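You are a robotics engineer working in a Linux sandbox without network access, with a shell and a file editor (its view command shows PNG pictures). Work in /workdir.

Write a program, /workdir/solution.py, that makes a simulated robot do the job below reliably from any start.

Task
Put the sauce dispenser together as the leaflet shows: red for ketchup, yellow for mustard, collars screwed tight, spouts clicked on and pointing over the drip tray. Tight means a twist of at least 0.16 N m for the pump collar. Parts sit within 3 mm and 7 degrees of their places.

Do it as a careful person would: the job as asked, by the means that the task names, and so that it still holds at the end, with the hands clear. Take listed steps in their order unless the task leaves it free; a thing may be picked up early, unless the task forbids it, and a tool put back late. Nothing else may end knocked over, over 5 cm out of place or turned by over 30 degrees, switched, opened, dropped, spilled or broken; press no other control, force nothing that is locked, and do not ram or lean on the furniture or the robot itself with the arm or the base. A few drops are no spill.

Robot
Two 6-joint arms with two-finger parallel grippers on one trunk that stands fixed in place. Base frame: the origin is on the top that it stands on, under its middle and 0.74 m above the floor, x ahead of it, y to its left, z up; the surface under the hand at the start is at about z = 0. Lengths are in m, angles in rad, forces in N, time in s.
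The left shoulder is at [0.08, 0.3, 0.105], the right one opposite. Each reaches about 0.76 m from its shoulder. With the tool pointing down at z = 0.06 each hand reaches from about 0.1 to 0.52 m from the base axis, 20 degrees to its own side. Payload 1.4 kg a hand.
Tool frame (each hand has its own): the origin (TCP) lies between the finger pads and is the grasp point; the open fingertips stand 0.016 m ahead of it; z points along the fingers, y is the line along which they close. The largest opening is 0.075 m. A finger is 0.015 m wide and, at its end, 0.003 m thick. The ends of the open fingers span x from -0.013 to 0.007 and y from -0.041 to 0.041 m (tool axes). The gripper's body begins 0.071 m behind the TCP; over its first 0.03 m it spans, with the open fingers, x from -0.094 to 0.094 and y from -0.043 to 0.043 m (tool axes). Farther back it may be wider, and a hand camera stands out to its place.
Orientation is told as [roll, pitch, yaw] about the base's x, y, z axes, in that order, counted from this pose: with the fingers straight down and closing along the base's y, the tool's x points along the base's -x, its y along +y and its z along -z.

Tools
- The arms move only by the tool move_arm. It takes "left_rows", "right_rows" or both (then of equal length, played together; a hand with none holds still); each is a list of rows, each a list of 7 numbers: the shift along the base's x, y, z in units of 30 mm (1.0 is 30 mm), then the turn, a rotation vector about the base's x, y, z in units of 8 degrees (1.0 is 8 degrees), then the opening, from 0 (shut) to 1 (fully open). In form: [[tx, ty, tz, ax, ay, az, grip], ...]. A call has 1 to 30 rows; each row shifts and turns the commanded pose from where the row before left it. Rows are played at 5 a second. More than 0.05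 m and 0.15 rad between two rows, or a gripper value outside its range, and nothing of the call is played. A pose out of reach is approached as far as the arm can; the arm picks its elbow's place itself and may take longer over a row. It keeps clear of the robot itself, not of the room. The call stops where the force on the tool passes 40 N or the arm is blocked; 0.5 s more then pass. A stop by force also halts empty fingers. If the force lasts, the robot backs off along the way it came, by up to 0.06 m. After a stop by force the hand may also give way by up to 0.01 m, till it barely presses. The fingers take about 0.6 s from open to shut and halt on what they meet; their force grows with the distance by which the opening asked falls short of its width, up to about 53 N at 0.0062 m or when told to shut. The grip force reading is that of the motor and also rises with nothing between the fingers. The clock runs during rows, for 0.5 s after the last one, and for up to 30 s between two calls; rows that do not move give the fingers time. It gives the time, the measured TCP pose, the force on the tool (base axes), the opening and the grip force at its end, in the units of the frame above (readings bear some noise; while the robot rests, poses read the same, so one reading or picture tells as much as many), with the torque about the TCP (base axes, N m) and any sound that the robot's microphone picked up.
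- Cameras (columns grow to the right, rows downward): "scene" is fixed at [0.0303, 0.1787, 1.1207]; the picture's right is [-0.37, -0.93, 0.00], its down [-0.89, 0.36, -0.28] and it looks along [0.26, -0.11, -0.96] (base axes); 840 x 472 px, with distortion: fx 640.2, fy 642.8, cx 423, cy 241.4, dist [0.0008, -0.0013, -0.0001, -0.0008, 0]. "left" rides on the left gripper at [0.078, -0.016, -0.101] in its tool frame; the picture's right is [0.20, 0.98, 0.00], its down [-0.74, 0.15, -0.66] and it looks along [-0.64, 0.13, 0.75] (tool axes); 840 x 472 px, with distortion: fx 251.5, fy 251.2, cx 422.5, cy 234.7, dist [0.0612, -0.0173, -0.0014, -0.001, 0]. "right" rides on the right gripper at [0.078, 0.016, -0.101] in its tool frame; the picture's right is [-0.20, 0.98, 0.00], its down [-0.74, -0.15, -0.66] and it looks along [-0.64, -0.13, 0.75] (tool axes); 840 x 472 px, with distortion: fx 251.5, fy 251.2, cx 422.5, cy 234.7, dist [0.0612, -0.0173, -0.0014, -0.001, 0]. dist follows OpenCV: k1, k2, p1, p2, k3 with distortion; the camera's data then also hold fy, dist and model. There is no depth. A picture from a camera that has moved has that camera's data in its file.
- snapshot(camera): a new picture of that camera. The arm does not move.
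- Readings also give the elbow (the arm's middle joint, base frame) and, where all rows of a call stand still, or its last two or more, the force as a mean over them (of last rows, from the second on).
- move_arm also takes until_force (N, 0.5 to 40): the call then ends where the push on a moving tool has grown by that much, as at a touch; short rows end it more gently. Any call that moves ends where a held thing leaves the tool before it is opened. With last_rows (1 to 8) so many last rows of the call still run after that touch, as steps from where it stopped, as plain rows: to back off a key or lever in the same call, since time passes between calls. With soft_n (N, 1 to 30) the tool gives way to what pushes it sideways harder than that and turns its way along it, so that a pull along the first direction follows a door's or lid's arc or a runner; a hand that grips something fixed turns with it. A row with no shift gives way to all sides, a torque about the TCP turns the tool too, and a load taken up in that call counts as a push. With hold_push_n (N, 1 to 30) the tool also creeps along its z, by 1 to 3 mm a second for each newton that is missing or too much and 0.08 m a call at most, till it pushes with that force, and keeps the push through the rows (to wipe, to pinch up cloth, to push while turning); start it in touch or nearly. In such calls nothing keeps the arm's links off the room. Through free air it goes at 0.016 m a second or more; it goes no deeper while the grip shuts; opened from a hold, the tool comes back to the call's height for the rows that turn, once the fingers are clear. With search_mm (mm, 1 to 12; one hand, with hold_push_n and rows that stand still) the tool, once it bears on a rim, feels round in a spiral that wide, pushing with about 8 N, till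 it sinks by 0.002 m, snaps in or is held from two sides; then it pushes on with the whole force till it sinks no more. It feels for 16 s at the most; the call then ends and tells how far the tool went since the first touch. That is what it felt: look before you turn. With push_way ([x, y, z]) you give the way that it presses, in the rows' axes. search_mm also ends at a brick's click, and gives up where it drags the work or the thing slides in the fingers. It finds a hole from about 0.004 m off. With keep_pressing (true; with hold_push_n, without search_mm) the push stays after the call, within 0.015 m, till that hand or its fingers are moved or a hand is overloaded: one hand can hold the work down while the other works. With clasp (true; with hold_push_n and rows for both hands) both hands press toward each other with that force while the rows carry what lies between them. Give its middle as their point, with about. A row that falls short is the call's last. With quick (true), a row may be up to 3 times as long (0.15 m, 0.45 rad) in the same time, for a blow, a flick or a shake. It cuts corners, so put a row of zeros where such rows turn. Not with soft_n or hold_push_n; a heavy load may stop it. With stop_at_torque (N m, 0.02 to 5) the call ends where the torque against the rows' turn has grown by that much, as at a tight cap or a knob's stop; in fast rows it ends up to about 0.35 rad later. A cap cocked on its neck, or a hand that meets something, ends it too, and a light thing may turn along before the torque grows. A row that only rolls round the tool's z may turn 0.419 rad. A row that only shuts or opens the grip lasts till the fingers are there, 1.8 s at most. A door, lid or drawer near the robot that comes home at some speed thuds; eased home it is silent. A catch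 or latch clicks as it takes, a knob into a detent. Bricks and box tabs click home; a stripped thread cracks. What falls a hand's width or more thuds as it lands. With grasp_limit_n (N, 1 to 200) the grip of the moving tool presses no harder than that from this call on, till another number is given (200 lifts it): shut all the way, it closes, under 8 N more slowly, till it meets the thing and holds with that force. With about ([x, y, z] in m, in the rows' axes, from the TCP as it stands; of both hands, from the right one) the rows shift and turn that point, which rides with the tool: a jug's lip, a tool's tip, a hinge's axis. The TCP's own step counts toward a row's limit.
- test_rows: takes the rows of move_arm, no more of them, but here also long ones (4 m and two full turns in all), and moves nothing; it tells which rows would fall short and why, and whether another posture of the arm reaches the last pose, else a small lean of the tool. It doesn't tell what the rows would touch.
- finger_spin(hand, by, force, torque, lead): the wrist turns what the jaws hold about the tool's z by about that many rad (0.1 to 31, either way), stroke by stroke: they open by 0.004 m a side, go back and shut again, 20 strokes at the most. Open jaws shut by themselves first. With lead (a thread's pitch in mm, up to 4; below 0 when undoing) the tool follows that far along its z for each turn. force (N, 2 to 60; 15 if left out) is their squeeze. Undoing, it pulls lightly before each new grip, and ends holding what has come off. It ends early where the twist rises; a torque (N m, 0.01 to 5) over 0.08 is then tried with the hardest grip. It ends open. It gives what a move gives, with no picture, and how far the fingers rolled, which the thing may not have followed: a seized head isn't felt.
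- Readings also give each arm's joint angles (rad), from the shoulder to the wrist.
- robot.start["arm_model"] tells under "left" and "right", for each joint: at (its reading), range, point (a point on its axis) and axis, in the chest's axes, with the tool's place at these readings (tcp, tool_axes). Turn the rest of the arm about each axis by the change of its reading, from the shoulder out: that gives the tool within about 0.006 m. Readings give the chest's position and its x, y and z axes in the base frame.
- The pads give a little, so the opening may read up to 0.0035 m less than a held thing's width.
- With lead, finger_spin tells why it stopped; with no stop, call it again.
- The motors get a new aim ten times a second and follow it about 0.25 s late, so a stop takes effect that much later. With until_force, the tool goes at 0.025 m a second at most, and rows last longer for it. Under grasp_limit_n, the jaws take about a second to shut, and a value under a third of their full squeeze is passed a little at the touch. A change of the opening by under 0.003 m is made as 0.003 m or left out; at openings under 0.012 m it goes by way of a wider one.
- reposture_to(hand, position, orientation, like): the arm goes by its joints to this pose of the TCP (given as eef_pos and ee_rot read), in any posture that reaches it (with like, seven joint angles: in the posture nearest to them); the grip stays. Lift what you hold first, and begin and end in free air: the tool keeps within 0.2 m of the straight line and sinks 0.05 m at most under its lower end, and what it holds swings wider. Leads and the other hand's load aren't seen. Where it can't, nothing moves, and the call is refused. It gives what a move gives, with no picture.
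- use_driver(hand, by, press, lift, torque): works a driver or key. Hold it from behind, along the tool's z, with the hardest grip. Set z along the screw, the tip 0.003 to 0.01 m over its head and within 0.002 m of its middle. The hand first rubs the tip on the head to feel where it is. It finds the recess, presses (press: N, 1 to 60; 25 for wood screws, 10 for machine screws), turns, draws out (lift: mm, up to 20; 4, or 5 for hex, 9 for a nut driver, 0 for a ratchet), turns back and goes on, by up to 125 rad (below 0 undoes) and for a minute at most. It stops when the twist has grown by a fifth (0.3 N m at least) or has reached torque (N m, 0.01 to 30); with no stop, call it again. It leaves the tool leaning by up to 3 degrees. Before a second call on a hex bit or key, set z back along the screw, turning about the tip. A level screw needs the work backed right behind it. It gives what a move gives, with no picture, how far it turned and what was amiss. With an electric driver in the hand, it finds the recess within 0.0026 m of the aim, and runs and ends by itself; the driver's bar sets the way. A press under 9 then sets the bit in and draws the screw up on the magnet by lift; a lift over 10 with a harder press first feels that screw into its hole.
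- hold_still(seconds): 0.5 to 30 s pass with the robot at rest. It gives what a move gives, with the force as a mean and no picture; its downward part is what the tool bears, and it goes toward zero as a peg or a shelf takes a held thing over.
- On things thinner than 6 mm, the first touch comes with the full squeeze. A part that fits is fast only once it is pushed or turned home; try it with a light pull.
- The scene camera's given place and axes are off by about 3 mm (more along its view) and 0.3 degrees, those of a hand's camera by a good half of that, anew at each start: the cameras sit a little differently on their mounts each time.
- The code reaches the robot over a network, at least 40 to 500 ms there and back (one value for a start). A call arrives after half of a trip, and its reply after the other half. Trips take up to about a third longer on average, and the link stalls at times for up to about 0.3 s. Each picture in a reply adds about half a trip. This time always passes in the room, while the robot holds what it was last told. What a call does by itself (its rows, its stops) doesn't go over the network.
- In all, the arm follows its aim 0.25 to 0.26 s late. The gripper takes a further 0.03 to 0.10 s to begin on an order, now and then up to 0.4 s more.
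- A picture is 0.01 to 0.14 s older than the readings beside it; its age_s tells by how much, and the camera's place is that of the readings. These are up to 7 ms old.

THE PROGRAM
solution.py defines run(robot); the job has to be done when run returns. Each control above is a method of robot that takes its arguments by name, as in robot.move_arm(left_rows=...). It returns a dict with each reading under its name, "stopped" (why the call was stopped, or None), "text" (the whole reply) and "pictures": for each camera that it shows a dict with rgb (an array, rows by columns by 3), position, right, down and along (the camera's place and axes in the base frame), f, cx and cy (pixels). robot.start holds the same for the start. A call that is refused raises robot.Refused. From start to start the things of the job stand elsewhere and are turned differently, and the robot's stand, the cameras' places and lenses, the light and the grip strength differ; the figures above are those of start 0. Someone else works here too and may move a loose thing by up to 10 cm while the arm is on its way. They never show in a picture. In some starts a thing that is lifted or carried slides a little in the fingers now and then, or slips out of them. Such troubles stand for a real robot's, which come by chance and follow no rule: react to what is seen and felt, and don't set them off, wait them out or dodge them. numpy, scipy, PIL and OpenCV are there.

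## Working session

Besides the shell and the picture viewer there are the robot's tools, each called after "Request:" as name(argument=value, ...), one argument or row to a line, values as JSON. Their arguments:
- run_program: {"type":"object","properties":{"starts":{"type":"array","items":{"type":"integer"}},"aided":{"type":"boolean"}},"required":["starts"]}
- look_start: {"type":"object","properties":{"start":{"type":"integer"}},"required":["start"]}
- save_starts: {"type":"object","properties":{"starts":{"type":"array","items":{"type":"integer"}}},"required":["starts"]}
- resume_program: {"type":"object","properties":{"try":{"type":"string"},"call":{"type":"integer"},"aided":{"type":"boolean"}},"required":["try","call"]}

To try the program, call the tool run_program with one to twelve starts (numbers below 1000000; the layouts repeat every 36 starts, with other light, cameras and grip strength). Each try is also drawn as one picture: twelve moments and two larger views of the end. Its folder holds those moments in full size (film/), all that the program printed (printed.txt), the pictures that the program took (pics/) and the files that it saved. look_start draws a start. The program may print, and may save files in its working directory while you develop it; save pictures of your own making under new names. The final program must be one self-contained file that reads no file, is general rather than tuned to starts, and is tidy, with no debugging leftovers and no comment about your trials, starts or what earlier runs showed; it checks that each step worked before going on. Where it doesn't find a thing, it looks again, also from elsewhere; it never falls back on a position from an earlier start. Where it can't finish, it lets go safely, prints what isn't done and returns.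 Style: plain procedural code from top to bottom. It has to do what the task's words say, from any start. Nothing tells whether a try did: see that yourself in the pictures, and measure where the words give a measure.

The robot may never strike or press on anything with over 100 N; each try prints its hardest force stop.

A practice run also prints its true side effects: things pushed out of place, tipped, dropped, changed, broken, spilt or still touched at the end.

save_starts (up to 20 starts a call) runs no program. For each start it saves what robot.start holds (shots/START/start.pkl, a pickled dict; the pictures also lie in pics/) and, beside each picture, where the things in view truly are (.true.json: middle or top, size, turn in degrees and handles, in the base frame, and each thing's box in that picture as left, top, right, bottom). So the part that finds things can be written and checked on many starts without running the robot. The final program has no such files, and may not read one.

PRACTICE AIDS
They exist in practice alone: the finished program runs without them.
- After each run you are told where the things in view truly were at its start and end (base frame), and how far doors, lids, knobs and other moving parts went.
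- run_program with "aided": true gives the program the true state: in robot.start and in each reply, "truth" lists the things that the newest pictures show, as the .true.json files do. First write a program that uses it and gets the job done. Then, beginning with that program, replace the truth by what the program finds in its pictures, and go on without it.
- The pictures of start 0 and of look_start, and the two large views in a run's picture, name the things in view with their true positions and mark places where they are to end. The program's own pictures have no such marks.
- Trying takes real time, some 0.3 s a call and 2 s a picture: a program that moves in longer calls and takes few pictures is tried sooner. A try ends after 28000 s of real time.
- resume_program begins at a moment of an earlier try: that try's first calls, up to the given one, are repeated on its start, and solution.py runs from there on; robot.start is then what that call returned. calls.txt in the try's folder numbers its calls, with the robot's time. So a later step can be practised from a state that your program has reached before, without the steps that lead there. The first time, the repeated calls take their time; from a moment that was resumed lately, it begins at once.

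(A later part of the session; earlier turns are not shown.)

```bash
cd /workdir && cat src/f_plan* src/g_find*
```

```text
# ---------------------------------------------------------------- keeping clear

CELL, MAP_CORNER, MAP_SIZE = 0.01, np.array([0, -0.9, 0.005]), (100, 180, 36)
VOXELS = np.stack(np.indices(MAP_SIZE), -1) * CELL + MAP_CORNER
SURFACE_BALLS = {kind: np.insert(outline(kind, np.array([1, 0.3, 0.5]))[0][::5], 3, 2 * MM, axis=1) for kind in SHAPES}


def gap_to_things(centres, radii, skip=None):
    """For each ball, the gap to the nearest thing on the table; gaps over 6 cm aren't told apart."""
    radii = np.broadcast_to(radii, centres.shape[:-1])
    cells = np.clip(np.round((centres - MAP_CORNER) / CELL).astype(int), 0, np.subtract(MAP_SIZE, 1))
    gap = S.room[tuple(np.moveaxis(cells, -1, 0))] + norm(centres - MAP_CORNER - cells * CELL, axis=-1) - CELL - radii
    for thing in S.things:
        near = norm(centres - middle_of(thing), axis=-1) < RADIUS[thing.kind] + radii + 0.06
        if thing is not skip and thing.state != "held" and near.any():
            gap[near] = np.minimum(gap[near], distance_to(thing.kind, apply(inv(thing.T), centres[near])) - radii[near])
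    return np.minimum(gap, 0.06)


def gap_between(centres, radii, others, other_radii):
    squares = (centres ** 2).sum(-1)[..., None] - 2 * centres @ np.swapaxes(others, -1, -2) + (others ** 2).sum(-1)[..., None, :]
    return (np.sqrt(np.maximum(squares, 0)) - radii[:, None] - other_radii).min((-1, -2))


def gap_to_arm(hand, q, centres, radii, count=None):
    """The gap between balls and the given arm, or its first so many balls."""
    others, sizes = arm_balls(hand, q, hand_balls(hand, FULL_OPENING))
    return gap_between(centres, radii, others[:count], sizes[:count])


def clearance(hand, q, opening, skip=None, other_arm=False, at_work=False):
    """For each row of joint readings, the least gap between the arm (with what it holds) and all else.

    at_work, what it holds is left out, and the nearness of the table counts for less.
    """
    on_tool, held = hand_balls(hand, opening), S.held[hand]
    on_tool[2 * len(FINGER_BALLS):, 3] += 5 * MM
    if held and not at_work:
        on_tool = np.vstack([on_tool, np.c_[apply(held.in_hand, SURFACE_BALLS[held.kind][:, :3]), SURFACE_BALLS[held.kind][:, 3]]])
    centres, radii = arm_balls(hand, q, on_tool)
    gap = gap_between(centres[:, ARM_BALL_COUNT:], radii[ARM_BALL_COUNT:], centres[:, :6], radii[:6] + 15 * MM)
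    centres, radii = centres[:, 2:], radii[2:]
    gap = np.minimum(gap, gap_between(centres, radii, TRUNK_BALLS[:, :3], TRUNK_BALLS[:, 3] + 8 * MM))
    gap = np.minimum(gap, gap_to_arm(OTHER[hand], S.q[OTHER[hand]], centres, radii + 40 * MM, 2))
    if other_arm:
        gap = np.minimum(gap, gap_to_arm(OTHER[hand], S.q[OTHER[hand]], centres, radii + 25 * MM))
    over_table = (centres[..., 2] - radii + 2 * MM) * (4 if at_work else 1)
    return np.minimum(gap, np.minimum(over_table, gap_to_things(centres, radii, skip)).min(1))


def leg(a, b):
    return np.linspace(a, b, int(abs((b - a) * [1.5, 1.5, 1, 0.7, 0.6, 0.4]).max() / 0.04) + 2)


TUCKED = np.array([0, -0.75, 1.75, 1.2, 0, 0])
JOINT_LIFTS = np.pad([[0, 0], [-0.15, 0], [-0.2, 0.15], [-0.35, 0], [-0.45, 0.35], [-0.6, 0], [0, -0.3], [-0.2, -0.4], [-0.8, 0.4],
                      [-1, 0.3], [-1.3, 0.6]], ((0, 0), (1, 3)))
TOOL_LIFTS = shift(*np.array([[0, 0, 30], [0, 0, 60], [0, 0, 95], [0, 0, 130], [-50, 0, 20], [-50, 0, 70],
                              [30, 0, 120], [-30, 0, 120], [0, 30, 120], [0, -30, 120]]).T * MM)


def ways_out(hand, q):
    """Joint readings that may lie in freer air than q."""
    lifted = joints_for(hand, TOOL_LIFTS @ tool_at(hand, q))
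    return np.clip(np.vstack([q + JOINT_LIFTS, lifted[joint_room(lifted) > 0], np.r_[q[0], TUCKED[1:]]]),
                   np.minimum(JOINT_LOW + 0.05, q), np.maximum(JOINT_HIGH - 0.05, q))


def drop_risk(hand, q):
    """A part is best carried low, and well within reach."""
    place = tool_at(hand, q)[:, :3, 3] - base_of(hand)
    return 5 * place[:, 2] + 10 * np.maximum(norm(place[:, :2], axis=1) - 0.45, 0)


def find_path(hand, goal):
    """Joint readings that lead to the goal through free air, or None."""
    start = S.q[hand]
    ends = np.array([start, goal])
    places, gaps = tool_at(hand, ends)[:, :3, 3], clearance(hand, ends, S.opening[hand], other_arm=True)
    gaps[1] = max(gaps[1], -4 * MM)
    outs, ins = ways_out(hand, start), ways_out(hand, goal)
    costs = norm(outs - start, axis=1)[:, None] + norm(outs[:, None] - ins, axis=2) + norm(ins - goal, axis=1)
    if S.held[hand]:
        costs += drop_risk(hand, outs)[:, None] + drop_risk(hand, ins)
    pairs = [(outs[k // len(ins)], ins[k % len(ins)]) for k in np.argsort(costs, axis=None)]
    for margin in (30 * MM, 15 * MM, 6 * MM, 2 * MM):
        checked = {}

        def free(a, b):
            key = a.tobytes() + b.tobytes()
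            if key not in checked:
                path = leg(a, b)
                away = norm(tool_at(hand, path)[:, None, :3, 3] - places, axis=2)
                needed = np.minimum(margin, (gaps - 3 * MM + away * margin / 0.12).min(1))
                checked[key] = (clearance(hand, path, S.opening[hand], other_arm=True) >= needed).all()
            return checked[key]

        for a, b in pairs:
            if free(start, a) and free(b, goal) and free(a, b):
                return [a, b, goal]
    return None


def travel(hand, goal):
    """Takes the arm to the given joint readings, round what is in the way; gently if it carries something."""
    resync(hand)
    corners_of_path = find_path(hand, goal) if joint_room(goal) > -0.03 else None
    if corners_of_path is None:
        return False
    path, before = [], S.q[hand]
    for q in corners_of_path:
        if norm(q - before) > 1e-6:
            count = len(leg(before, q)) // 2 + 2 if S.held[hand] else 2
            path += [before + (q - before) * share for share in (*np.linspace(0.06, 0.94, count), 1)]
            before = q
    arrived = not path or follow(hand, path)
    S.synced[hand] = False  # the command drifts in long, fast moves
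    return arrived


SWINGS = (0.9, 0.5, 1.3, 0, -0.4)


def tucked(hand, swing):
    return TUCKED + [swing * SIDE[hand], 0, 0, 0, 0, 0]


def park(hand, swings=SWINGS):
    """Folds the arm up, out of the other one's and the scene camera's way."""
    for swing in swings:
        goal = tucked(hand, swing)
        if abs(S.q[hand] - goal).max() < 0.1:
            return True
        if clearance(hand, goal[None], S.opening[hand], other_arm=True)[0] > 30 * MM and travel(hand, goal):
            return True
    return False


def make_way(hand, *tools):
    """Parks the other arm where it leaves this one room for the given tool poses."""
    other, balls = OTHER[hand], arm_balls(hand, joints_for(hand, np.array(tools)), hand_balls(hand, FULL_OPENING))
    park(other, sorted(SWINGS + (1.7,), key=lambda swing: -min(gap_to_arm(other, tucked(other, swing), *balls).min(), 70 * MM)))


# ---------------------------------------------------------------- finding things

WANTED = [("dispenser", None), ("tray", None), ("plunger", "red"), ("plunger", "yellow"), ("spout", "red"), ("spout", "yellow"),
          ("rest", None)] + [(kind, None) for kind in ("collar", "barrel", "ball", "spring") for _ in range(2)]
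TONES = {"dispenser": "plain", "tray": "dark", "collar": "dark", "barrel": "light", "rest": "light", "spring": "plain", "ball": "plain"}
HEADINGS = {"dispenser": np.arange(0, 360, 30), "spout": np.arange(0, 360, 8), "tray": np.arange(0, 180, 12), "rest": np.arange(0, 180, 20)}
GRID_STEP, REST_TOP = 4 * MM, 14 * MM
DISPENSER_TOP = HULLS["dispenser"][0][HULLS["dispenser"][0][:, 2] > 89 * MM]
SEARCH_GRID = np.stack(np.meshgrid(np.arange(-0.16, 0.92, GRID_STEP), np.arange(-0.85, 0.85, GRID_STEP), [0], indexing="ij"), -1)[:, :, 0]
IN_REACH = np.minimum(*[norm(SEARCH_GRID - base_of(hand), axis=2) for hand in SIDE]) < 0.85
WORK_AREA = SEARCH_GRID[70:190:4, 90:340:4].reshape(-1, 3)


def ramp(values, low, high):
    return np.clip((values - low) / (high - low), 0, 1)


def tones(view):
    """For each tone, how much each pixel has it, as against the blue of the table."""
    if view.tones is None:
        red, green, blue = np.moveaxis(np.log(view.image + 6), -1, 0)
        measures = np.array([red - blue, red - green, green - blue, (red + green + blue) / 3])
        pixels = project(view, WORK_AREA)
        pixels = pixels[~at_pixels(view.robot, pixels, True) & ~in_the_way(view, WORK_AREA, None)]
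        samples = np.array([at_pixels(m, pixels) for m in measures]) if len(pixels) > 30 else measures[:, ~view.robot]
        table = np.median(samples[:, samples[0] <= np.median(samples[0])], axis=1)
        warmth, redness, yellowness, brightness = measures - table[:, None, None]
        red, yellow = ramp(redness, 0.5, 0.8), ramp(yellowness, 0.55, 0.95)
        grey = 1 - np.maximum(red, yellow)
        dark = grey * ramp(-brightness, 0.2, 0.6) * ramp(warmth, 0.05, 0.2)
        other = np.maximum(ramp(warmth, 0.08, 0.28), ramp(-brightness, 0.6, 1.0))
        view.tones = {"red": red * (1 - yellow), "yellow": yellow, "other": other, "plain": grey * other, "dark": dark,
                      "light": grey * other * ramp(brightness, -0.5, 0.1)}
        view.tones = {name: tone.astype(np.float16) for name, tone in view.tones.items()}
    return view.tones


def silhouettes(view, kind, T):
    """The pixels of the corners of each convex piece of a part."""
    if kind == "ball":
        centre = apply(T, MIDDLE[kind])
        return [project(view, centre + mirrored_horizon(view.T[:3, 3] - centre) * MIDDLE[kind][2])]
    hulls = [points[depth_in(view, points) > 4 * MM] for points in (apply(T, hull) for hull in HULLS[kind])]
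    return [project(view, points) for points in hulls if len(points)]


def off_white(view, rest):
    """The pixels of the ball rest's top without its holes, and how much each pixel differs from that top's white."""
    top, holes = np.zeros((2, *view.robot.shape), np.uint8)
    paint(top, project(view, apply(rest.T, CORNERS * [0.049, 0.019, 0] + [0, 0, REST_TOP])))
    for x in (-25 * MM, 25 * MM):
        paint(holes, project(view, apply(rest.T, CIRCLE * 7 * MM + [x, 0, REST_TOP])))
    top, brightness = top > holes, np.log(view.image.mean(2) + 6)
    return top, np.where(top, ramp(np.median(brightness[top]) - brightness, 0.08, 0.3), 1) if top.any() else 1


def mask_known(views, sought=None):
    """Marks as free the pixels that show neither the robot nor a known thing.

    For a ball, the top of its rest is like the table; for a tray that was lost, the dispenser's ledge is.
    """
    for view in views:
        mask, unlike = view.robot.astype(np.uint8), None
        for thing in sorted(S.things, key=lambda thing: thing.kind != "rest"):
            if thing is not sought and depth_in(view, middle_of(thing)) > 15 * MM - RADIUS[thing.kind]:
                for k, pixels in enumerate(silhouettes(view, thing.kind, thing.T)):
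                    if not (k == 1 and thing is S.dispenser and sought and sought.kind == "tray" and sought.may_lie):
                        paint(mask, pixels)
                if thing.kind == "rest" and sought and sought.kind == "ball":
                    top, unlike = off_white(view, thing)
                    mask[top & ~view.robot] = 0
        view.free = cv2.dilate(mask, np.ones((3, 3))) == 0
        view.tone, view.other = (tones(view)[name] for name in ((sought.colour or TONES[sought.kind]) if sought else "other", "other"))
        if unlike is not None:
            view.tone, view.other = np.float16(view.tone * unlike), np.float16(view.other * unlike)


def likeness(view, thing, T):
    """How well the thing's silhouette at T, in its tone, stands out from the table; and how much of it is in sight."""
    if depth_in(view, apply(T, POINTS[thing.kind])).min() < 15 * MM:
        return 0.0, 0.0
    pieces = silhouettes(view, thing.kind, T)
    pixels = np.vstack(pieces)
    rim = int(np.clip(4 * MM * view.f[0] / norm(T[:3, 3] - view.T[:3, 3]), 2, 6))
    low, high = pixels.min(0).astype(int) - rim - 2, pixels.max(0).astype(int) + rim + 3
    (x0, y0), (x1, y1) = np.maximum(low, 0), np.minimum(high, view.free.shape[::-1])
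    if min(x1 - x0, y1 - y0) < 3 or (high - low).max() > 1200:
        return 0.0, 0.0
    mask = np.zeros((high - low)[::-1], np.uint8)
    for piece in pieces:
        paint(mask, piece - low)
    window, inner = np.s_[y0:y1, x0:x1], np.s_[y0 - low[1]:y1 - low[1], x0 - low[0]:x1 - low[0]]
    if thing.kind == "dispenser":  # its sides may mirror the table, so its top counts for more
        paint(mask, project(view, apply(T, DISPENSER_TOP)) - low, 4)
    inside = mask[inner] * view.free[window]
    around = ((cv2.dilate(mask, np.ones((2 * rim + 1,) * 2)) > 0) & (mask == 0))[inner] & view.free[window]
    if min(inside.sum(), around.sum()) < 12:
        return 0.0, 0.0
    tone, other = np.float32(view.tone[window]), np.float32(view.other[window])
    return np.average(tone, weights=inside) - (0.6 * tone[around] + 0.4 * other[around]).mean(), inside.sum() / mask.sum()


def evidence(views, thing, T):
    """The likeness over all pictures, and how much of the thing they show in all."""
    scores, shares = np.array([likeness(view, thing, T) for view in views]).T
    return scores @ shares / (shares.sum() + 0.25), shares.sum()


def climb(views, thing, T):
    """Shifts and turns the pose on the table till the silhouette fits best."""
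    best = evidence(views, thing, T)[0]
    for size in np.array([16, 8, 4, 2, 1]) * MM:
        for _ in range(8 if size < RADIUS[thing.kind] / 2 else 0):
            steps, frame = np.array([-size, size]), shift(*apply(T, MIDDLE[thing.kind])) @ turn("z", heading(T))
            moves = [*shift(x=steps), *shift(y=steps)]
            if thing.kind in HEADINGS or lying(T):
                moves += [*turn("z", steps / RADIUS[thing.kind])]
            trials = frame @ np.array(moves) @ inv(frame) @ T
            merits = [evidence(views, thing, trial)[0] for trial in trials]
            if max(merits) <= best:
                break
            best, T = max(merits), trials[np.argmax(merits)]
    return T


def from_above(views, layers_of, height):
    """The layers of all pictures, laid on the search grid at that height and averaged; and last, where any picture shows it."""
    sums = 0
    for view in views:
        layers = np.dstack([*layers_of(view), np.ones_like(view.free)])
        pixels = project(view, SEARCH_GRID + [0, 0, height]).astype(np.float32)
        sums = sums + cv2.remap(np.float32(layers * view.free[..., None]), pixels, None, cv2.INTER_LINEAR)
    return np.moveaxis(sums / np.maximum(sums[..., -1:], 1), -1, 0)


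def peaks_of(response, size):
    peaks = (response == cv2.dilate(response, np.ones((2 * int(size) + 3,) * 2))) & (response > 0.08) & IN_REACH
    return SEARCH_GRID[peaks][np.argsort(-response[peaks])]


def ruled_out(thing, place):
    """Whether a close look has shown that no such thing is there."""
    return any(kind == thing.kind and norm((place - ghost)[:2]) < 0.025 for kind, ghost in S.ghosts)


def blobs(views, thing):
    """Places on the table where patches of the thing's tone and about its size show."""
    height = 0.09 if thing.kind == "dispenser" else MIDDLE[thing.kind][2]
    tone, other, seen = from_above(views, lambda view: (view.tone, view.tone if thing.colour else view.other), height)
    width = np.ptp(POINTS[thing.kind][:, :2], axis=0).min() / GRID_STEP
    too_wide = cv2.morphologyEx(np.where(seen < 0.9, 1, other), cv2.MORPH_OPEN, np.ones((int(0.75 * width) * 2 + 5,) * 2))
    size = 0.3 * width
    places = peaks_of(cv2.GaussianBlur(tone * (1 - too_wide), (0, 0), size) - 0.7 * cv2.GaussianBlur(other, (0, 0), 2.5 * size), size)
    return [place for place in places if not ruled_out(thing, place)][:10]


def necks(views):
    """Places where a dark hole in a light top shows, at the height of the dispenser's necks."""
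    dark, light, seen = from_above(views, lambda view: (tones(view)["dark"], tones(view)["light"]), PARTS["barrel"].entry)
    filled = cv2.morphologyEx(cv2.blur(light + 0.4 * (1 - seen), (3, 3)), cv2.MORPH_CLOSE, np.ones((13, 13)))
    return peaks_of(cv2.GaussianBlur(dark * filled, (0, 0), 3) - 0.5 * cv2.GaussianBlur(dark, (0, 0), 9), 5)[:4]


def fit_resting(view, thing, expected, lift=0.01):
    """Fits a thing that rests on a level top to the picture's edges, drawn toward the expected pose. Gives the share confirmed."""
    doubt = [3.5, 3.5, lift, 0.01, 0.01, 5 if thing.kind in HEADINGS or lying(thing.T) else 0.01]
    frame = shift(*apply(expected, MIDDLE[thing.kind]))
    start, thing.T = difference(thing.T @ inv(expected) @ frame, frame), expected
    motion, match = refine(view, [thing], frame, doubt, start, (5, 3, 2, 2) if view.camera == "scene" else (8, 5, 3, 2, 2))
    thing.T = motion @ expected
    return match


def likely_poses(views, thing):
    """Poses on the table, or for a ball on its rest, in which the thing looks more or less like the pictures; the best first."""
    series = [turn("z", HEADINGS.get(thing.kind, np.zeros(1)) * DEG)]
    if thing.may_lie and thing.kind in LYING:
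        series.append(turn("z", np.arange(0, 360, 15) * DEG) @ LYING[thing.kind])
    series = [shift(*place) @ poses for place in blobs(views, thing) for poses in series]
    if thing.kind == "ball":
        series += [rest.T @ shift(np.arange(-48, 49, 6) * MM, y * MM, REST_TOP) for rest in loose("rest") for y in range(-18, 19, 6)]
    if thing.kind == "tray" and thing.may_lie:
        series += [S.dispenser.T @ PLACES["front"] @ shift(z=z * MM)[None] for z in (4, 11)]
    if not thing.may_lie:
        series.append(thing.T[None])
    if thing is S.dispenser:
        series += [shift(*neck) @ spins(10) @ inv(PLACES[place]) for neck in necks(views) for place in LABELS]
    starts = []
    for poses in series:
        merits = np.array([evidence(views, thing, T)[0] for T in poses])
        peaks = (merits >= np.roll(merits, 1)) & (merits >= np.roll(merits, -1)) | (thing is S.dispenser and len(poses) < 20)
        starts += [(merit, T) for merit, T in zip(merits[peaks], poses[peaks]) if merit > 0.1]
    return [T for _, T in sorted(starts, key=lambda start: -start[0])]


def sightings(views, thing):
    """Poses at which the pictures may show the thing, each with its merit."""
    for rank, start in enumerate(likely_poses(views, thing)[:14 if thing is S.dispenser else 10 if thing.may_lie else 5]):
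        thing.T, match = climb(views, thing, start), 0.6
        if thing.kind not in SHINY:
            view = max(views, key=lambda view: detail(view, thing))
            match = fit_resting(view, thing, thing.T)
            if thing is S.dispenser and rank < 5 and match < 0.7:
                match = fit_near(view, thing, thing.T, thing.T, [8, 8, 0.01, 0.01, 0.01, 5], 0.7)
        score = evidence(views, thing, thing.T)[0]
        D.cands.append((thing.kind, thing.colour, score, match, thing.T))  #DEV
        least_score, least_match = {"ball": (0.5, 0), "spring": (0.35, 0), "dispenser": (0.2, 0.55)}.get(thing.kind, (0.27, 0.4))
        apart = all(distance_to(other.kind, apply(inv(other.T), middle_of(thing))) > 3 * MM for other in S.things)
        if score > least_score and match > least_match and (apart or thing is S.dispenser):
            yield score + match, thing.T


def find_nozzle(view, spout):
    """Turns a spout about its cap if the picture has its nozzle clearly elsewhere. Gives the share of the nozzle that shows."""
    if spout.kind != "spout":
        return 0.0
    mask = view.robot.astype(np.uint8)
    for kind, T in [("spout", spout.T)] + [(t.kind, t.T) for t in S.things if t.kind == "plunger" and t.colour == spout.colour]:
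        for pixels in silhouettes(view, kind, T)[:2 if kind == "spout" else None]:
            paint(mask, pixels)
    angles = np.arange(-90, 91) * DEG
    points = apply(spout.T @ turn("z", angles), NOZZLE)
    aside = np.cross(np.gradient(points, axis=1), points - view.T[:3, 3])
    aside *= 8 * MM / norm(aside, axis=2, keepdims=True)
    middle, *sides = (at_pixels(tones(view)[spout.colour], project(view, points + k * aside)) for k in (0, -1, 1))
    in_sight = at_pixels(mask == 0, project(view, points), False) & ~in_the_way(view, points.reshape(-1, 3), spout).reshape(middle.shape)
    shows = (middle - np.maximum(*sides)) * in_sight
    merit = ndimage.gaussian_filter1d((shows - 0.4 * in_sight).mean(1), 1.5)
    best = np.argmax(merit - 0.05 * abs(angles) + 0.2 * (angles == 0))
    D.nozzle = merit[90], merit.max(), angles[merit.argmax()] / DEG  #DEV
    spout.T = spout.T @ turn("z", angles[best])
    return shows[best].mean()


def detail(view, thing):
    """How well a picture shows the thing: the share in sight, weighed by its size there."""
    return likeness(view, thing, thing.T)[1] ** 2 * view.f[0] / norm(view.T[:3, 3] - thing.T[:3, 3])


def lose(thing, may_lie=True):
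    S.things = [other for other in S.things if other is not thing]
    S.missing.append(thing)
    thing.state, thing.may_lie, thing.sought = "loose", may_lie, False


def loose(kind=None):
    return [thing for thing in S.things if thing.state == "loose" and kind in (None, thing.kind)]


def on_dispenser(thing):
    place = apply(inv(S.dispenser.T), middle_of(thing))
    return thing is not S.dispenser and (abs(place[:2]) < POINTS["dispenser"].max(0)[:2]).all()


def forget_moved(views):
    """Forgets loose things that the pictures contradict."""
    for thing in loose():
        mask_known(views, thing)
        score, seen = evidence(views, thing, thing.T)
        if seen > 0.6 and score < 0.1 and lowest(thing) < 3.5 * MM and not on_dispenser(thing):
            log("  lost", thing.kind, thing.colour, round(score, 2), round(seen, 2), thing.T[:2, 3])  #DEV
            lose(thing)


def look_for(views, thing):
    """Puts a missing thing on the map if the pictures show it."""
    mask_known(views, thing)
    before, found = thing.T, list(sightings(views, thing))
    thing.T = max(found, key=lambda sighting: sighting[0])[1] if found else before
    if found:
        S.missing = [other for other in S.missing if other is not thing]
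        S.things.append(thing)
        clear_room(thing)
        D.found(thing, found)  #DEV


def largest_first(things):
    return sorted(things, key=lambda thing: WANTED.index((thing.kind, thing.colour)))


def update_map(views):
    """Looks in the pictures for all that has moved or is missing."""
    forget_moved(views)
    for thing in largest_first(S.missing):
        look_for(views, thing)
    for thing in S.things:
        if thing.state == "fitted":
            thing.T = S.dispenser.T @ thing.seat


def map_room(views):
    """Maps what else stands on the table: all that no picture sees the table through."""
    hidden, seen = VOXELS[..., 0] > 0.08, np.zeros(MAP_SIZE, bool)
    mask_known(views)
    for view in views:
        table = cv2.erode((view.other < 0.4).astype(np.uint8), np.ones((3, 3)))
        shows = at_pixels(view.free * (1 + table), project(view, VOXELS[hidden]))
        seen[hidden] |= shows == 1
        hidden[hidden] = shows < 2
    set_room(ndimage.binary_opening(np.logical_and.accumulate(hidden & seen, axis=2), np.ones((3, 3, 3))))


def set_room(filled):
    S.room = ndimage.distance_transform_edt(~filled) * CELL if filled.any() else np.ones(MAP_SIZE)


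def clear_room(thing):
    """Takes a thing that has now been found off the map of unknown things."""
    filled = S.room == 0
    own = distance_to(thing.kind, apply(inv(thing.T), VOXELS[filled])) < 25 * MM
    if own.any():
        filled[filled] = ~own
        set_room(ndimage.binary_opening(filled, np.ones((3, 3, 3))))
```

```bash
cd /workdir && cat src/h_calib* src/i_grasp*
```

```text
# ---------------------------------------------------------------- calibrating the arms

def landmarks():
    return [t for t in S.things if t.state == "loose" and t.kind not in ("spring", "ball")]


def tool_error(hand, q, calibration):
    return true_links(hand, q, calibration)[-1][:3, 3] - links(hand, q)[-1][:3, 3]


def guess_wrist(hand, views):
    """Tries the wrist's joint offsets on a grid, for those that lay the map best over the pictures' edges."""
    scorers = [(view, *edge_scorer(view, landmarks())) for view in views]

    def calibration_for(offsets):
        calibration = np.r_[0, 0, 0, offsets, np.zeros(9)]
        calibration[6:9] = -tool_error(hand, S.home[hand], calibration)
        return calibration

    def merit(calibration):
        total = 0
        for view, points, rate in scorers:
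            view.T = camera_at(hand, view.q, calibration)
            total += rate(project(view, points))
        return total

    best = np.zeros(3)
    for steps in (np.arange(-7.5, 7.6, 1.5), np.arange(-1, 1.1, 0.5)):
        grid = best + np.array(np.meshgrid(steps, steps, steps)).reshape(3, -1).T * DEG
        best = max(grid, key=lambda offsets: merit(calibration_for(offsets)) - norm(offsets))
    return calibration_for(best)


def adjust_all(views, reaches):
    """Fits the arms, the scene camera and the things' places to all pictures together.

    Gives for each picture the share of the expected edges that it confirms.
    """
    things = landmarks()
    first = {"left": 0, "right": 15, "scene": 30, "things": 36, "views": 36 + 3 * len(things)}
    doubt = np.r_[ARM_DOUBT, ARM_DOUBT, [4 * MM] * 3, [0.3 * DEG] * 3, [10 * MM, 10 * MM, 5 * DEG] * len(things),
                  ([0.5 * MM] * 3 + [0.15 * DEG] * 3) * len(views)]
    belief = np.diag(doubt ** -2.0)
    for hand in SIDE:  # at the start, the tool is about where it is read
        J = np.zeros((3, len(doubt)))
        J[:, first[hand]:first[hand] + 15] = np.array([tool_error(hand, S.home[hand], e) - tool_error(hand, S.home[hand], 0 * e)
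                                                       for e in np.eye(15) * 1e-5]).T / 1e-5
        belief += J.T @ J / (4 * MM) ** 2
    x = np.zeros(len(doubt))
    x[:36] = np.r_[S.calibration["left"], S.calibration["right"], S.scene_error]
    before = [thing.T for thing in things]

    def camera(k, x):
        view, at = views[k], first[views[k].camera]
        if view.camera == "scene":
            return nudged(view.given, x[at:at + 6])
        return nudged(camera_at(view.camera, view.q, x[at:at + 15]), x[first["views"] + 6 * k:][:6])

    for reach in reaches:
        blocks, matches = [], []
        for k, view in enumerate(views):
            view.T = camera(k, x)
            columns = np.r_[first[view.camera] + np.arange(6 if view.camera == "scene" else 15), first["views"] + 6 * k + np.arange(6)]
            moves = np.array([difference(camera(k, x + 1e-5 * (np.arange(len(x)) == c)), view.T) for c in columns]).T / 1e-5
            within = min(reach, 3) if view.camera == "scene" else reach
            found = [(n, edge_terms(view, thing, thing.T[:3, 3], within)) for n, thing in enumerate(things)]
            found = [(n, terms) for n, terms in found if terms]
            for n, terms in found:
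                lever = things[n].T[:3, 3] - view.T[:3, 3]
                J = -terms.J @ np.vstack([moves[:3] + np.cross(moves[3:].T, lever).T, moves[3:]])
                blocks.append((terms, within, np.c_[J, terms.J[:, [0, 1, 5]]], np.r_[columns, first["things"] + 3 * n + np.arange(3)]))
            matches.append(confirmed([terms for _, terms in found]))
        step = np.zeros(len(x))
        for _ in range(4):
            H, g = belief.copy(), -belief @ x
            for terms, within, J, columns in blocks:
                weighted = J.T * robust(terms, terms.offsets - J @ step[columns], within) * 0.3
                H[np.ix_(columns, columns)] += weighted @ J
                g[columns] += weighted @ terms.offsets
            step = np.linalg.solve(H, g)
        x += step
        for n, thing in enumerate(things):
            dx, dy, spin = x[first["things"] + 3 * n:][:3]
            thing.T = nudged(before[n], np.array([dx, dy, 0, 0, 0, spin]))
    S.calibration, S.scene_error = {"left": x[:15], "right": x[15:30]}, x[30:36]
    return matches


def lookout(hand, swing, out, height, tilt, roll=0):
    """Joint readings, one or none, that hold the hand in free air at that place, tilted outward by that much or a little more."""
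    T = shift(*base_of(hand)) @ turn("z", swing) @ shift(out, 0, height) @ turn("y", -(tilt + np.arange(0, 25, 5)) * DEG)
    q = joints_for(hand, T @ DOWN @ turn("z", -roll * SIDE[hand] * DEG))
    q = q[joint_room(q) > 0.06][:1]
    return list(q[clearance(hand, q, FULL_OPENING) > 30 * MM]) if len(q) else []


def lookouts(hand, target):
    """Joint readings from which the hand's camera sees the target from above, in varied postures."""
    toward = target[:2] - base_of(hand)[:2]
    near = np.clip(norm(toward) - 0.16, 0.14, 0.4)
    for swing, out, *rest in ((0, 0, 0.25, 20, 0), (0.45, 0.08, 0.22, 25, -55), (-0.45, 0.08, 0.22, 25, 55), (0.15, 0.12, 0.22, 30, -10),
                              (-0.3, -0.05, 0.2, 10, 10), (0.5, 0, 0.2, 15, 0), (0, -0.08, 0.3, 30, 30), (0.2, -0.1, 0.26, 20, -30)):
        yield from lookout(hand, np.arctan2(toward[1], toward[0]) + swing * SIDE[hand], max(near + out, 0.14), *rest)


def panorama(hand):
    """Joint readings from which the hand's camera sees the whole table, from high up near the arm's base."""
    for swing in (0.95, 0.1, -0.75):
        yield from lookout(hand, swing * SIDE[hand], 0.17, 0.28, 35)


def pictures_from(hand, stations, count):
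    views, S.slack[hand] = [], np.eye(4)
    for q in stations:
        if len(views) < count and travel(hand, q):
            views.append(look(hand))
    return views


def calibrate(views, stations):
    """Adds each hand's pictures from its stations to the views, and calibrates both arms on them all."""
    for hand in SIDE:
        views += pictures_from(hand, stations(hand), 5)
        park(hand)
        S.calibration[hand] = guess_wrist(hand, [view for view in views if view.camera == hand])
    matches = adjust_all(views, (10, 7, 5, 3, 2, 2))
    log("calibration", np.round(matches, 2))  #DEV
    log("  ", {h: (np.round(c[:6] / DEG, 2), np.round(c[6:12] / MM, 1)) for h, c in S.calibration.items()})  #DEV


# ---------------------------------------------------------------- choosing grasps

TILTS = np.arange(-57, 76, 3) * DEG
BACK_OFF, LIFT = 45 * MM, 35 * MM


def spins(step, first=0, end=360):
    return turn("z", np.arange(first, end, step) * DEG)


def grips(places, tilts=TILTS, pad=(1, 0, 8)):
    """Tool poses with the pad on each place (a frame on the part, closing along its y), at each tilt."""
    tools = turn("y", -tilts) @ DOWN @ shift(*np.multiply(pad, -MM))
    return (np.reshape(places, (-1, 1, 4, 4)) @ tools).reshape(-1, 4, 4)


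def part(kind, width, holds, alike, seat, entry, release, capture, force=200, slop=(1.5, 0.7, 1.5, 0.5, 2, 0.01), room=30):
    """How a part is handled.

    holds: tool poses in its frame. alike: the turns that leave it as it is.
    seat, entry, release: the height of its foot when it is home, where it meets its place, and where it is let go.
    capture: how far off it may be and still go in. slop: how it may shift and turn in the grip.
    room: by how much the fingers open beyond its width.
    """
    others = hand_balls("left", width * MM)[2 * len(FINGER_BALLS):]
    holds = holds[(distance_to(kind, apply(holds, others[:, :3])) - others[:, 3]).min(1) > 0]
    return kind, SimpleNamespace(width=width * MM, opening=min((width + room) * MM, FULL_OPENING), holds=holds, alike=alike,
                                 seat=seat * MM, entry=entry * MM, release=release * MM, capture=capture * MM, force=force, slop=slop)


ROUND = spins(6)
TRAY_HOLDS = grips([shift(0, -23 * MM, 19 * MM) @ spin @ shift(x * MM) for spin in spins(180) for x in (-30, -45, -60, -75)]
                   + [shift(93 * MM, 0, 19 * MM) @ spin for spin in spins(180, 90)], TILTS[TILTS > -16 * DEG])
SPOUT_HOLDS = grips(shift(z=14 * MM) @ np.r_[spins(10, 50, 131), spins(10, 250, 291)], TILTS[TILTS > -37 * DEG])
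SPOUT_HOLDS = SPOUT_HOLDS[distance_to("spout", apply(SPOUT_HOLDS, hand_balls("left", 36 * MM)[:, :3])).min(1) > 1.5 * MM]
BALL_TURNS = (ROUND[:, None] @ shift(z=9.5 * MM) @ turn("y", -TILTS[TILTS > -37 * DEG]) @ shift(z=-9.5 * MM)).reshape(-1, 4, 4)
PARTS = dict([
    part("tray", 2, TRAY_HOLDS, spins(180), 4, 13, 5, 2.5, slop=(1.5, 0.7, 1.5, 2, 2, 0.7), room=20),
    part("barrel", 36, grips(shift(z=93 * MM)), ROUND, 29, 104, 31, 2.4),
    part("ball", 19, grips(shift(z=9.5 * MM), np.zeros(1), (1, 0, 9.5)), BALL_TURNS, 33.5, 124, 128.5, 4, force=25, room=22),
    part("spring", 26, grips(shift(z=32 * MM)), ROUND, 55, 126, 108, 1.1, slop=(2, 1, 2, 1, 1, 0.01)),
    part("plunger", 13, grips(shift(z=68 * MM)), ROUND, 95, 126, 97, 2.4),
    part("collar", 47.4, grips(shift(z=34 * MM)), ROUND, 92, 139, 102, 2.2),
    part("spout", 34, SPOUT_HOLDS, spins(360), 163, 175, 164, 1.5, slop=(1.5, 0.7, 1.5, 0.5, 2, 2)),
])
BARREL_MOUTH = 110 * MM  # the height of the collar's foot where its bore meets the barrel
ROD_TOP = PARTS["spout"].entry


def approach_height(kind):
    """Where a part's foot comes to before it goes down to its place; a collar has to clear the rod."""
    return (ROD_TOP if kind == "collar" else PARTS[kind].entry) + 16 * MM


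def strain(hand, tools, opening, skip):
    """How awkward each tool pose is; infinite where the hand can't go."""
    q = joints_for(hand, tools)
    room, cost = joint_room(q), np.full(len(tools), np.inf)
    can = room > 0.035
    if can.any():
        gap = clearance(hand, q[can], opening, skip, at_work=True)
        reach = norm(tools[can, :2, 3] - base_of(hand)[:2], axis=1)
        awkward = 0.03 / room[can] + 0.006 / (np.maximum(gap, 0) + 0.003) + 0.3 * q[can, 4] ** 2 + 0.05 * q[can, 5] ** 2 + reach ** 2
        blind = gap_to_things(apply(tools[can], np.linspace(0.3, 0.9, 8)[:, None] * S.mount[hand][:3, 3]), 0, skip).min(1) < 0
        cost[can] = np.where(gap > -4 * MM, awkward + 4 * ramp(-gap, 0, 4 * MM) + 4 * blind, np.inf)
    return cost


def stand_offs(hand, tools, opening, skip):
    """For each tool pose, where the hand best waits before closing in (back along its fingers, or above), and the strain there."""
    back, above = tools @ shift(z=-BACK_OFF), shift(z=BACK_OFF) @ tools
    costs = strain(hand, back, opening, skip), strain(hand, above, opening, skip) + 0.5
    return np.where((costs[0] <= costs[1])[:, None, None], back, above), np.minimum(*costs)


def stand_off(hand, tool, skip=None):
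    return stand_offs(hand, tool[None], S.opening[hand], skip)[0][0]


def ways_to_hold(hand, thing, T, rise, holds):
    """For each hold of the thing at pose T: the cost of its best version, and that tool pose.

    The hand must also be able to back off, and to lift the thing by rise.
    """
    how = PARTS[thing.kind]
    tools = (T @ how.alike[:, None] @ holds).reshape(-1, 4, 4)
    cost = 0.5 * np.arccos(-tools[:, 2, 2].clip(-1, 1)) ** 2
    for failed in S.failed:
        cost += (failed.hand == hand) * (np.minimum(*[norm(tools - T, axis=(1, 2)) for T in (failed.take, failed.put)]) < 0.45)
    cost += strain(hand, tools, how.opening, thing) / 2
    can = np.isfinite(cost)
    cost[can] += (strain(hand, shift(z=rise) @ tools[can], how.width, thing) + stand_offs(hand, tools[can], how.opening, thing)[1]) / 2
    cost = cost.reshape(len(how.alike), -1)
    best = cost.argmin(0), np.arange(cost.shape[1])
    off_centre = norm(holds[:, :2, 3], axis=1) ** 2 * 100 * (thing.kind == "tray")
    return cost[best] + off_centre, tools.reshape(*cost.shape, 4, 4)[best]


def options(thing, T, rise=LIFT):
    return {hand: ways_to_hold(hand, thing, T, rise, PARTS[thing.kind].holds) for hand in SIDE}


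def easiest(ways):
    return min(ways[hand][0].min() for hand in SIDE)


def options_at_place(thing, goal):
    """options() for fitting the thing. The tray goes in by a steep hold on its long wall, with its front dipped."""
    ways = options(thing, goal, approach_height(thing.kind) - PARTS[thing.kind].release)
    for hand, (cost, tools) in ways.items() if thing.kind == "tray" else []:
        edge = goal @ shift(y=POINTS["tray"][:, 1].min())
        dipped = shift(z=5 * MM) @ edge @ turn("x", 10 * DEG) @ inv(edge) @ tools
        cost += np.minimum(strain(hand, dipped, 0, thing) / 2, 4) + np.where(abs(TRAY_HOLDS[:, 1, 1]) > 0.5, 0, np.inf)
        cost += 6 * ramp(np.arccos(-tools[:, 2, 2].clip(-1, 1)), 30 * DEG, 60 * DEG)
    return ways


def cheapest(thing, take, put, goal):
    """The best plan for one hand to take the thing and put it at the goal, from the options for each."""
    hand = min(SIDE, key=lambda hand: (take[hand][0] + put[hand][0]).min())
    costs = take[hand][0] + put[hand][0]
    k = costs.argmin()
    return SimpleNamespace(thing=thing, hand=hand, cost=costs[k], take=take[hand][1][k], put=put[hand][1][k], goal=goal)


def free_spots(thing):
    """Poses in which the thing can be set down well clear of all else, the handiest first."""
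    places = np.array([[x, y, 0] for x in np.arange(0.16, 0.53, 0.04) for y in np.arange(-0.52, 0.53, 0.04)])
    gap = gap_to_things(places + [0, 0, 0.015], np.ptp(POINTS[thing.kind][:, :2], axis=0).min() / 2, thing)
    reach = np.array([norm(places - base_of(hand), axis=1) for hand in SIDE])
    merit = 4 * gap - np.maximum(reach.max(0), 0.36) - 3 * np.maximum(0.22 - reach.min(0), 0)
    chosen = []
    for place in places[np.argsort(-merit)][np.sort(-merit) < 1]:
        if len(chosen) < 14 and all(norm(place - other) > 0.07 for other in chosen):
            poses = spins(45, 0, {"spout": 360, "tray": 180}.get(thing.kind, 1))
            poses = shift(*place) @ (np.r_[poses, spins(60) @ LYING[thing.kind]] if thing.kind in LYING and lying(thing.T) else poses)
            poses = poses[gap_to_things(apply(poses, SURFACE_BALLS[thing.kind][:, :3]), 0, thing).min(1) > 25 * MM]
            chosen += [place] * bool(len(poses))
            yield from poses


def plan_detour(thing, take, put):
    """The best move to a spot on the table from which a hand can bring the thing to its place. Its cost counts both moves."""
    plans = []
    for spot in free_spots(thing):
        there = options(thing, spot)
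        plans.append(cheapest(thing, take, there, spot))
        plans[-1].cost += 1 + min(cheapest(thing, there, put, None).cost, 20 + easiest(there))
    return plans


def plan_clearing(thing):
    """Moves that set aside a part which keeps the hands from the thing."""
    plans, everything = [], S.things
    for other in loose():
        if other.kind in PARTS and 0 < norm(middle_of(other) - middle_of(thing)) < 0.28:
            S.things = [t for t in everything if t is not other]
            freed = easiest(options(thing, thing.T))
            S.things = everything
            if freed < easiest(options(thing, thing.T)) - 2:
                take = options(other, other.T)
                for spot in free_spots(other):
                    if norm(spot[:3, 3] - thing.T[:3, 3]) > 0.25:
                        plans.append(cheapest(other, take, options(other, spot), spot))
                        plans[-1].cost += 3 + freed
    return plans


def plan_toward(things, goal):
    """The best plan to bring one of the things to the goal, or on its way there."""
    ways = [(thing, options(thing, thing.T), options_at_place(thing, goal)) for thing in things]
    plans = [cheapest(*way, goal) for way in ways]
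    if min(plan.cost for plan in plans) > 6:
        plans += [plan for way in ways if np.isfinite(easiest(way[1])) for plan in plan_detour(*way)]
        plans += [plan for thing, take, _ in ways if easiest(take) > 4 for plan in plan_clearing(thing)]
    plan = min(plans, key=lambda plan: plan.cost)
    plan.direct = plan.goal is goal
    return plan


def plan_move(things, place):
    """plan_toward() the place. If no hand can put a spout on straight, it goes on turned aside, to be aimed later."""
    kind, plans = things[0].kind, []
    for aside in (0, -15, 15, -30, 30, -50, 50) if kind == "spout" else (0,):
        if all(plan.cost > 15 for plan in plans):
            plans.append(plan_toward(things, S.dispenser.T @ PLACES[place] @ shift(z=PARTS[kind].release) @ turn("z", aside * DEG)))
            plans[-1].aside = turn("z", aside * DEG)
    return min(plans, key=lambda plan: plan.cost)
```

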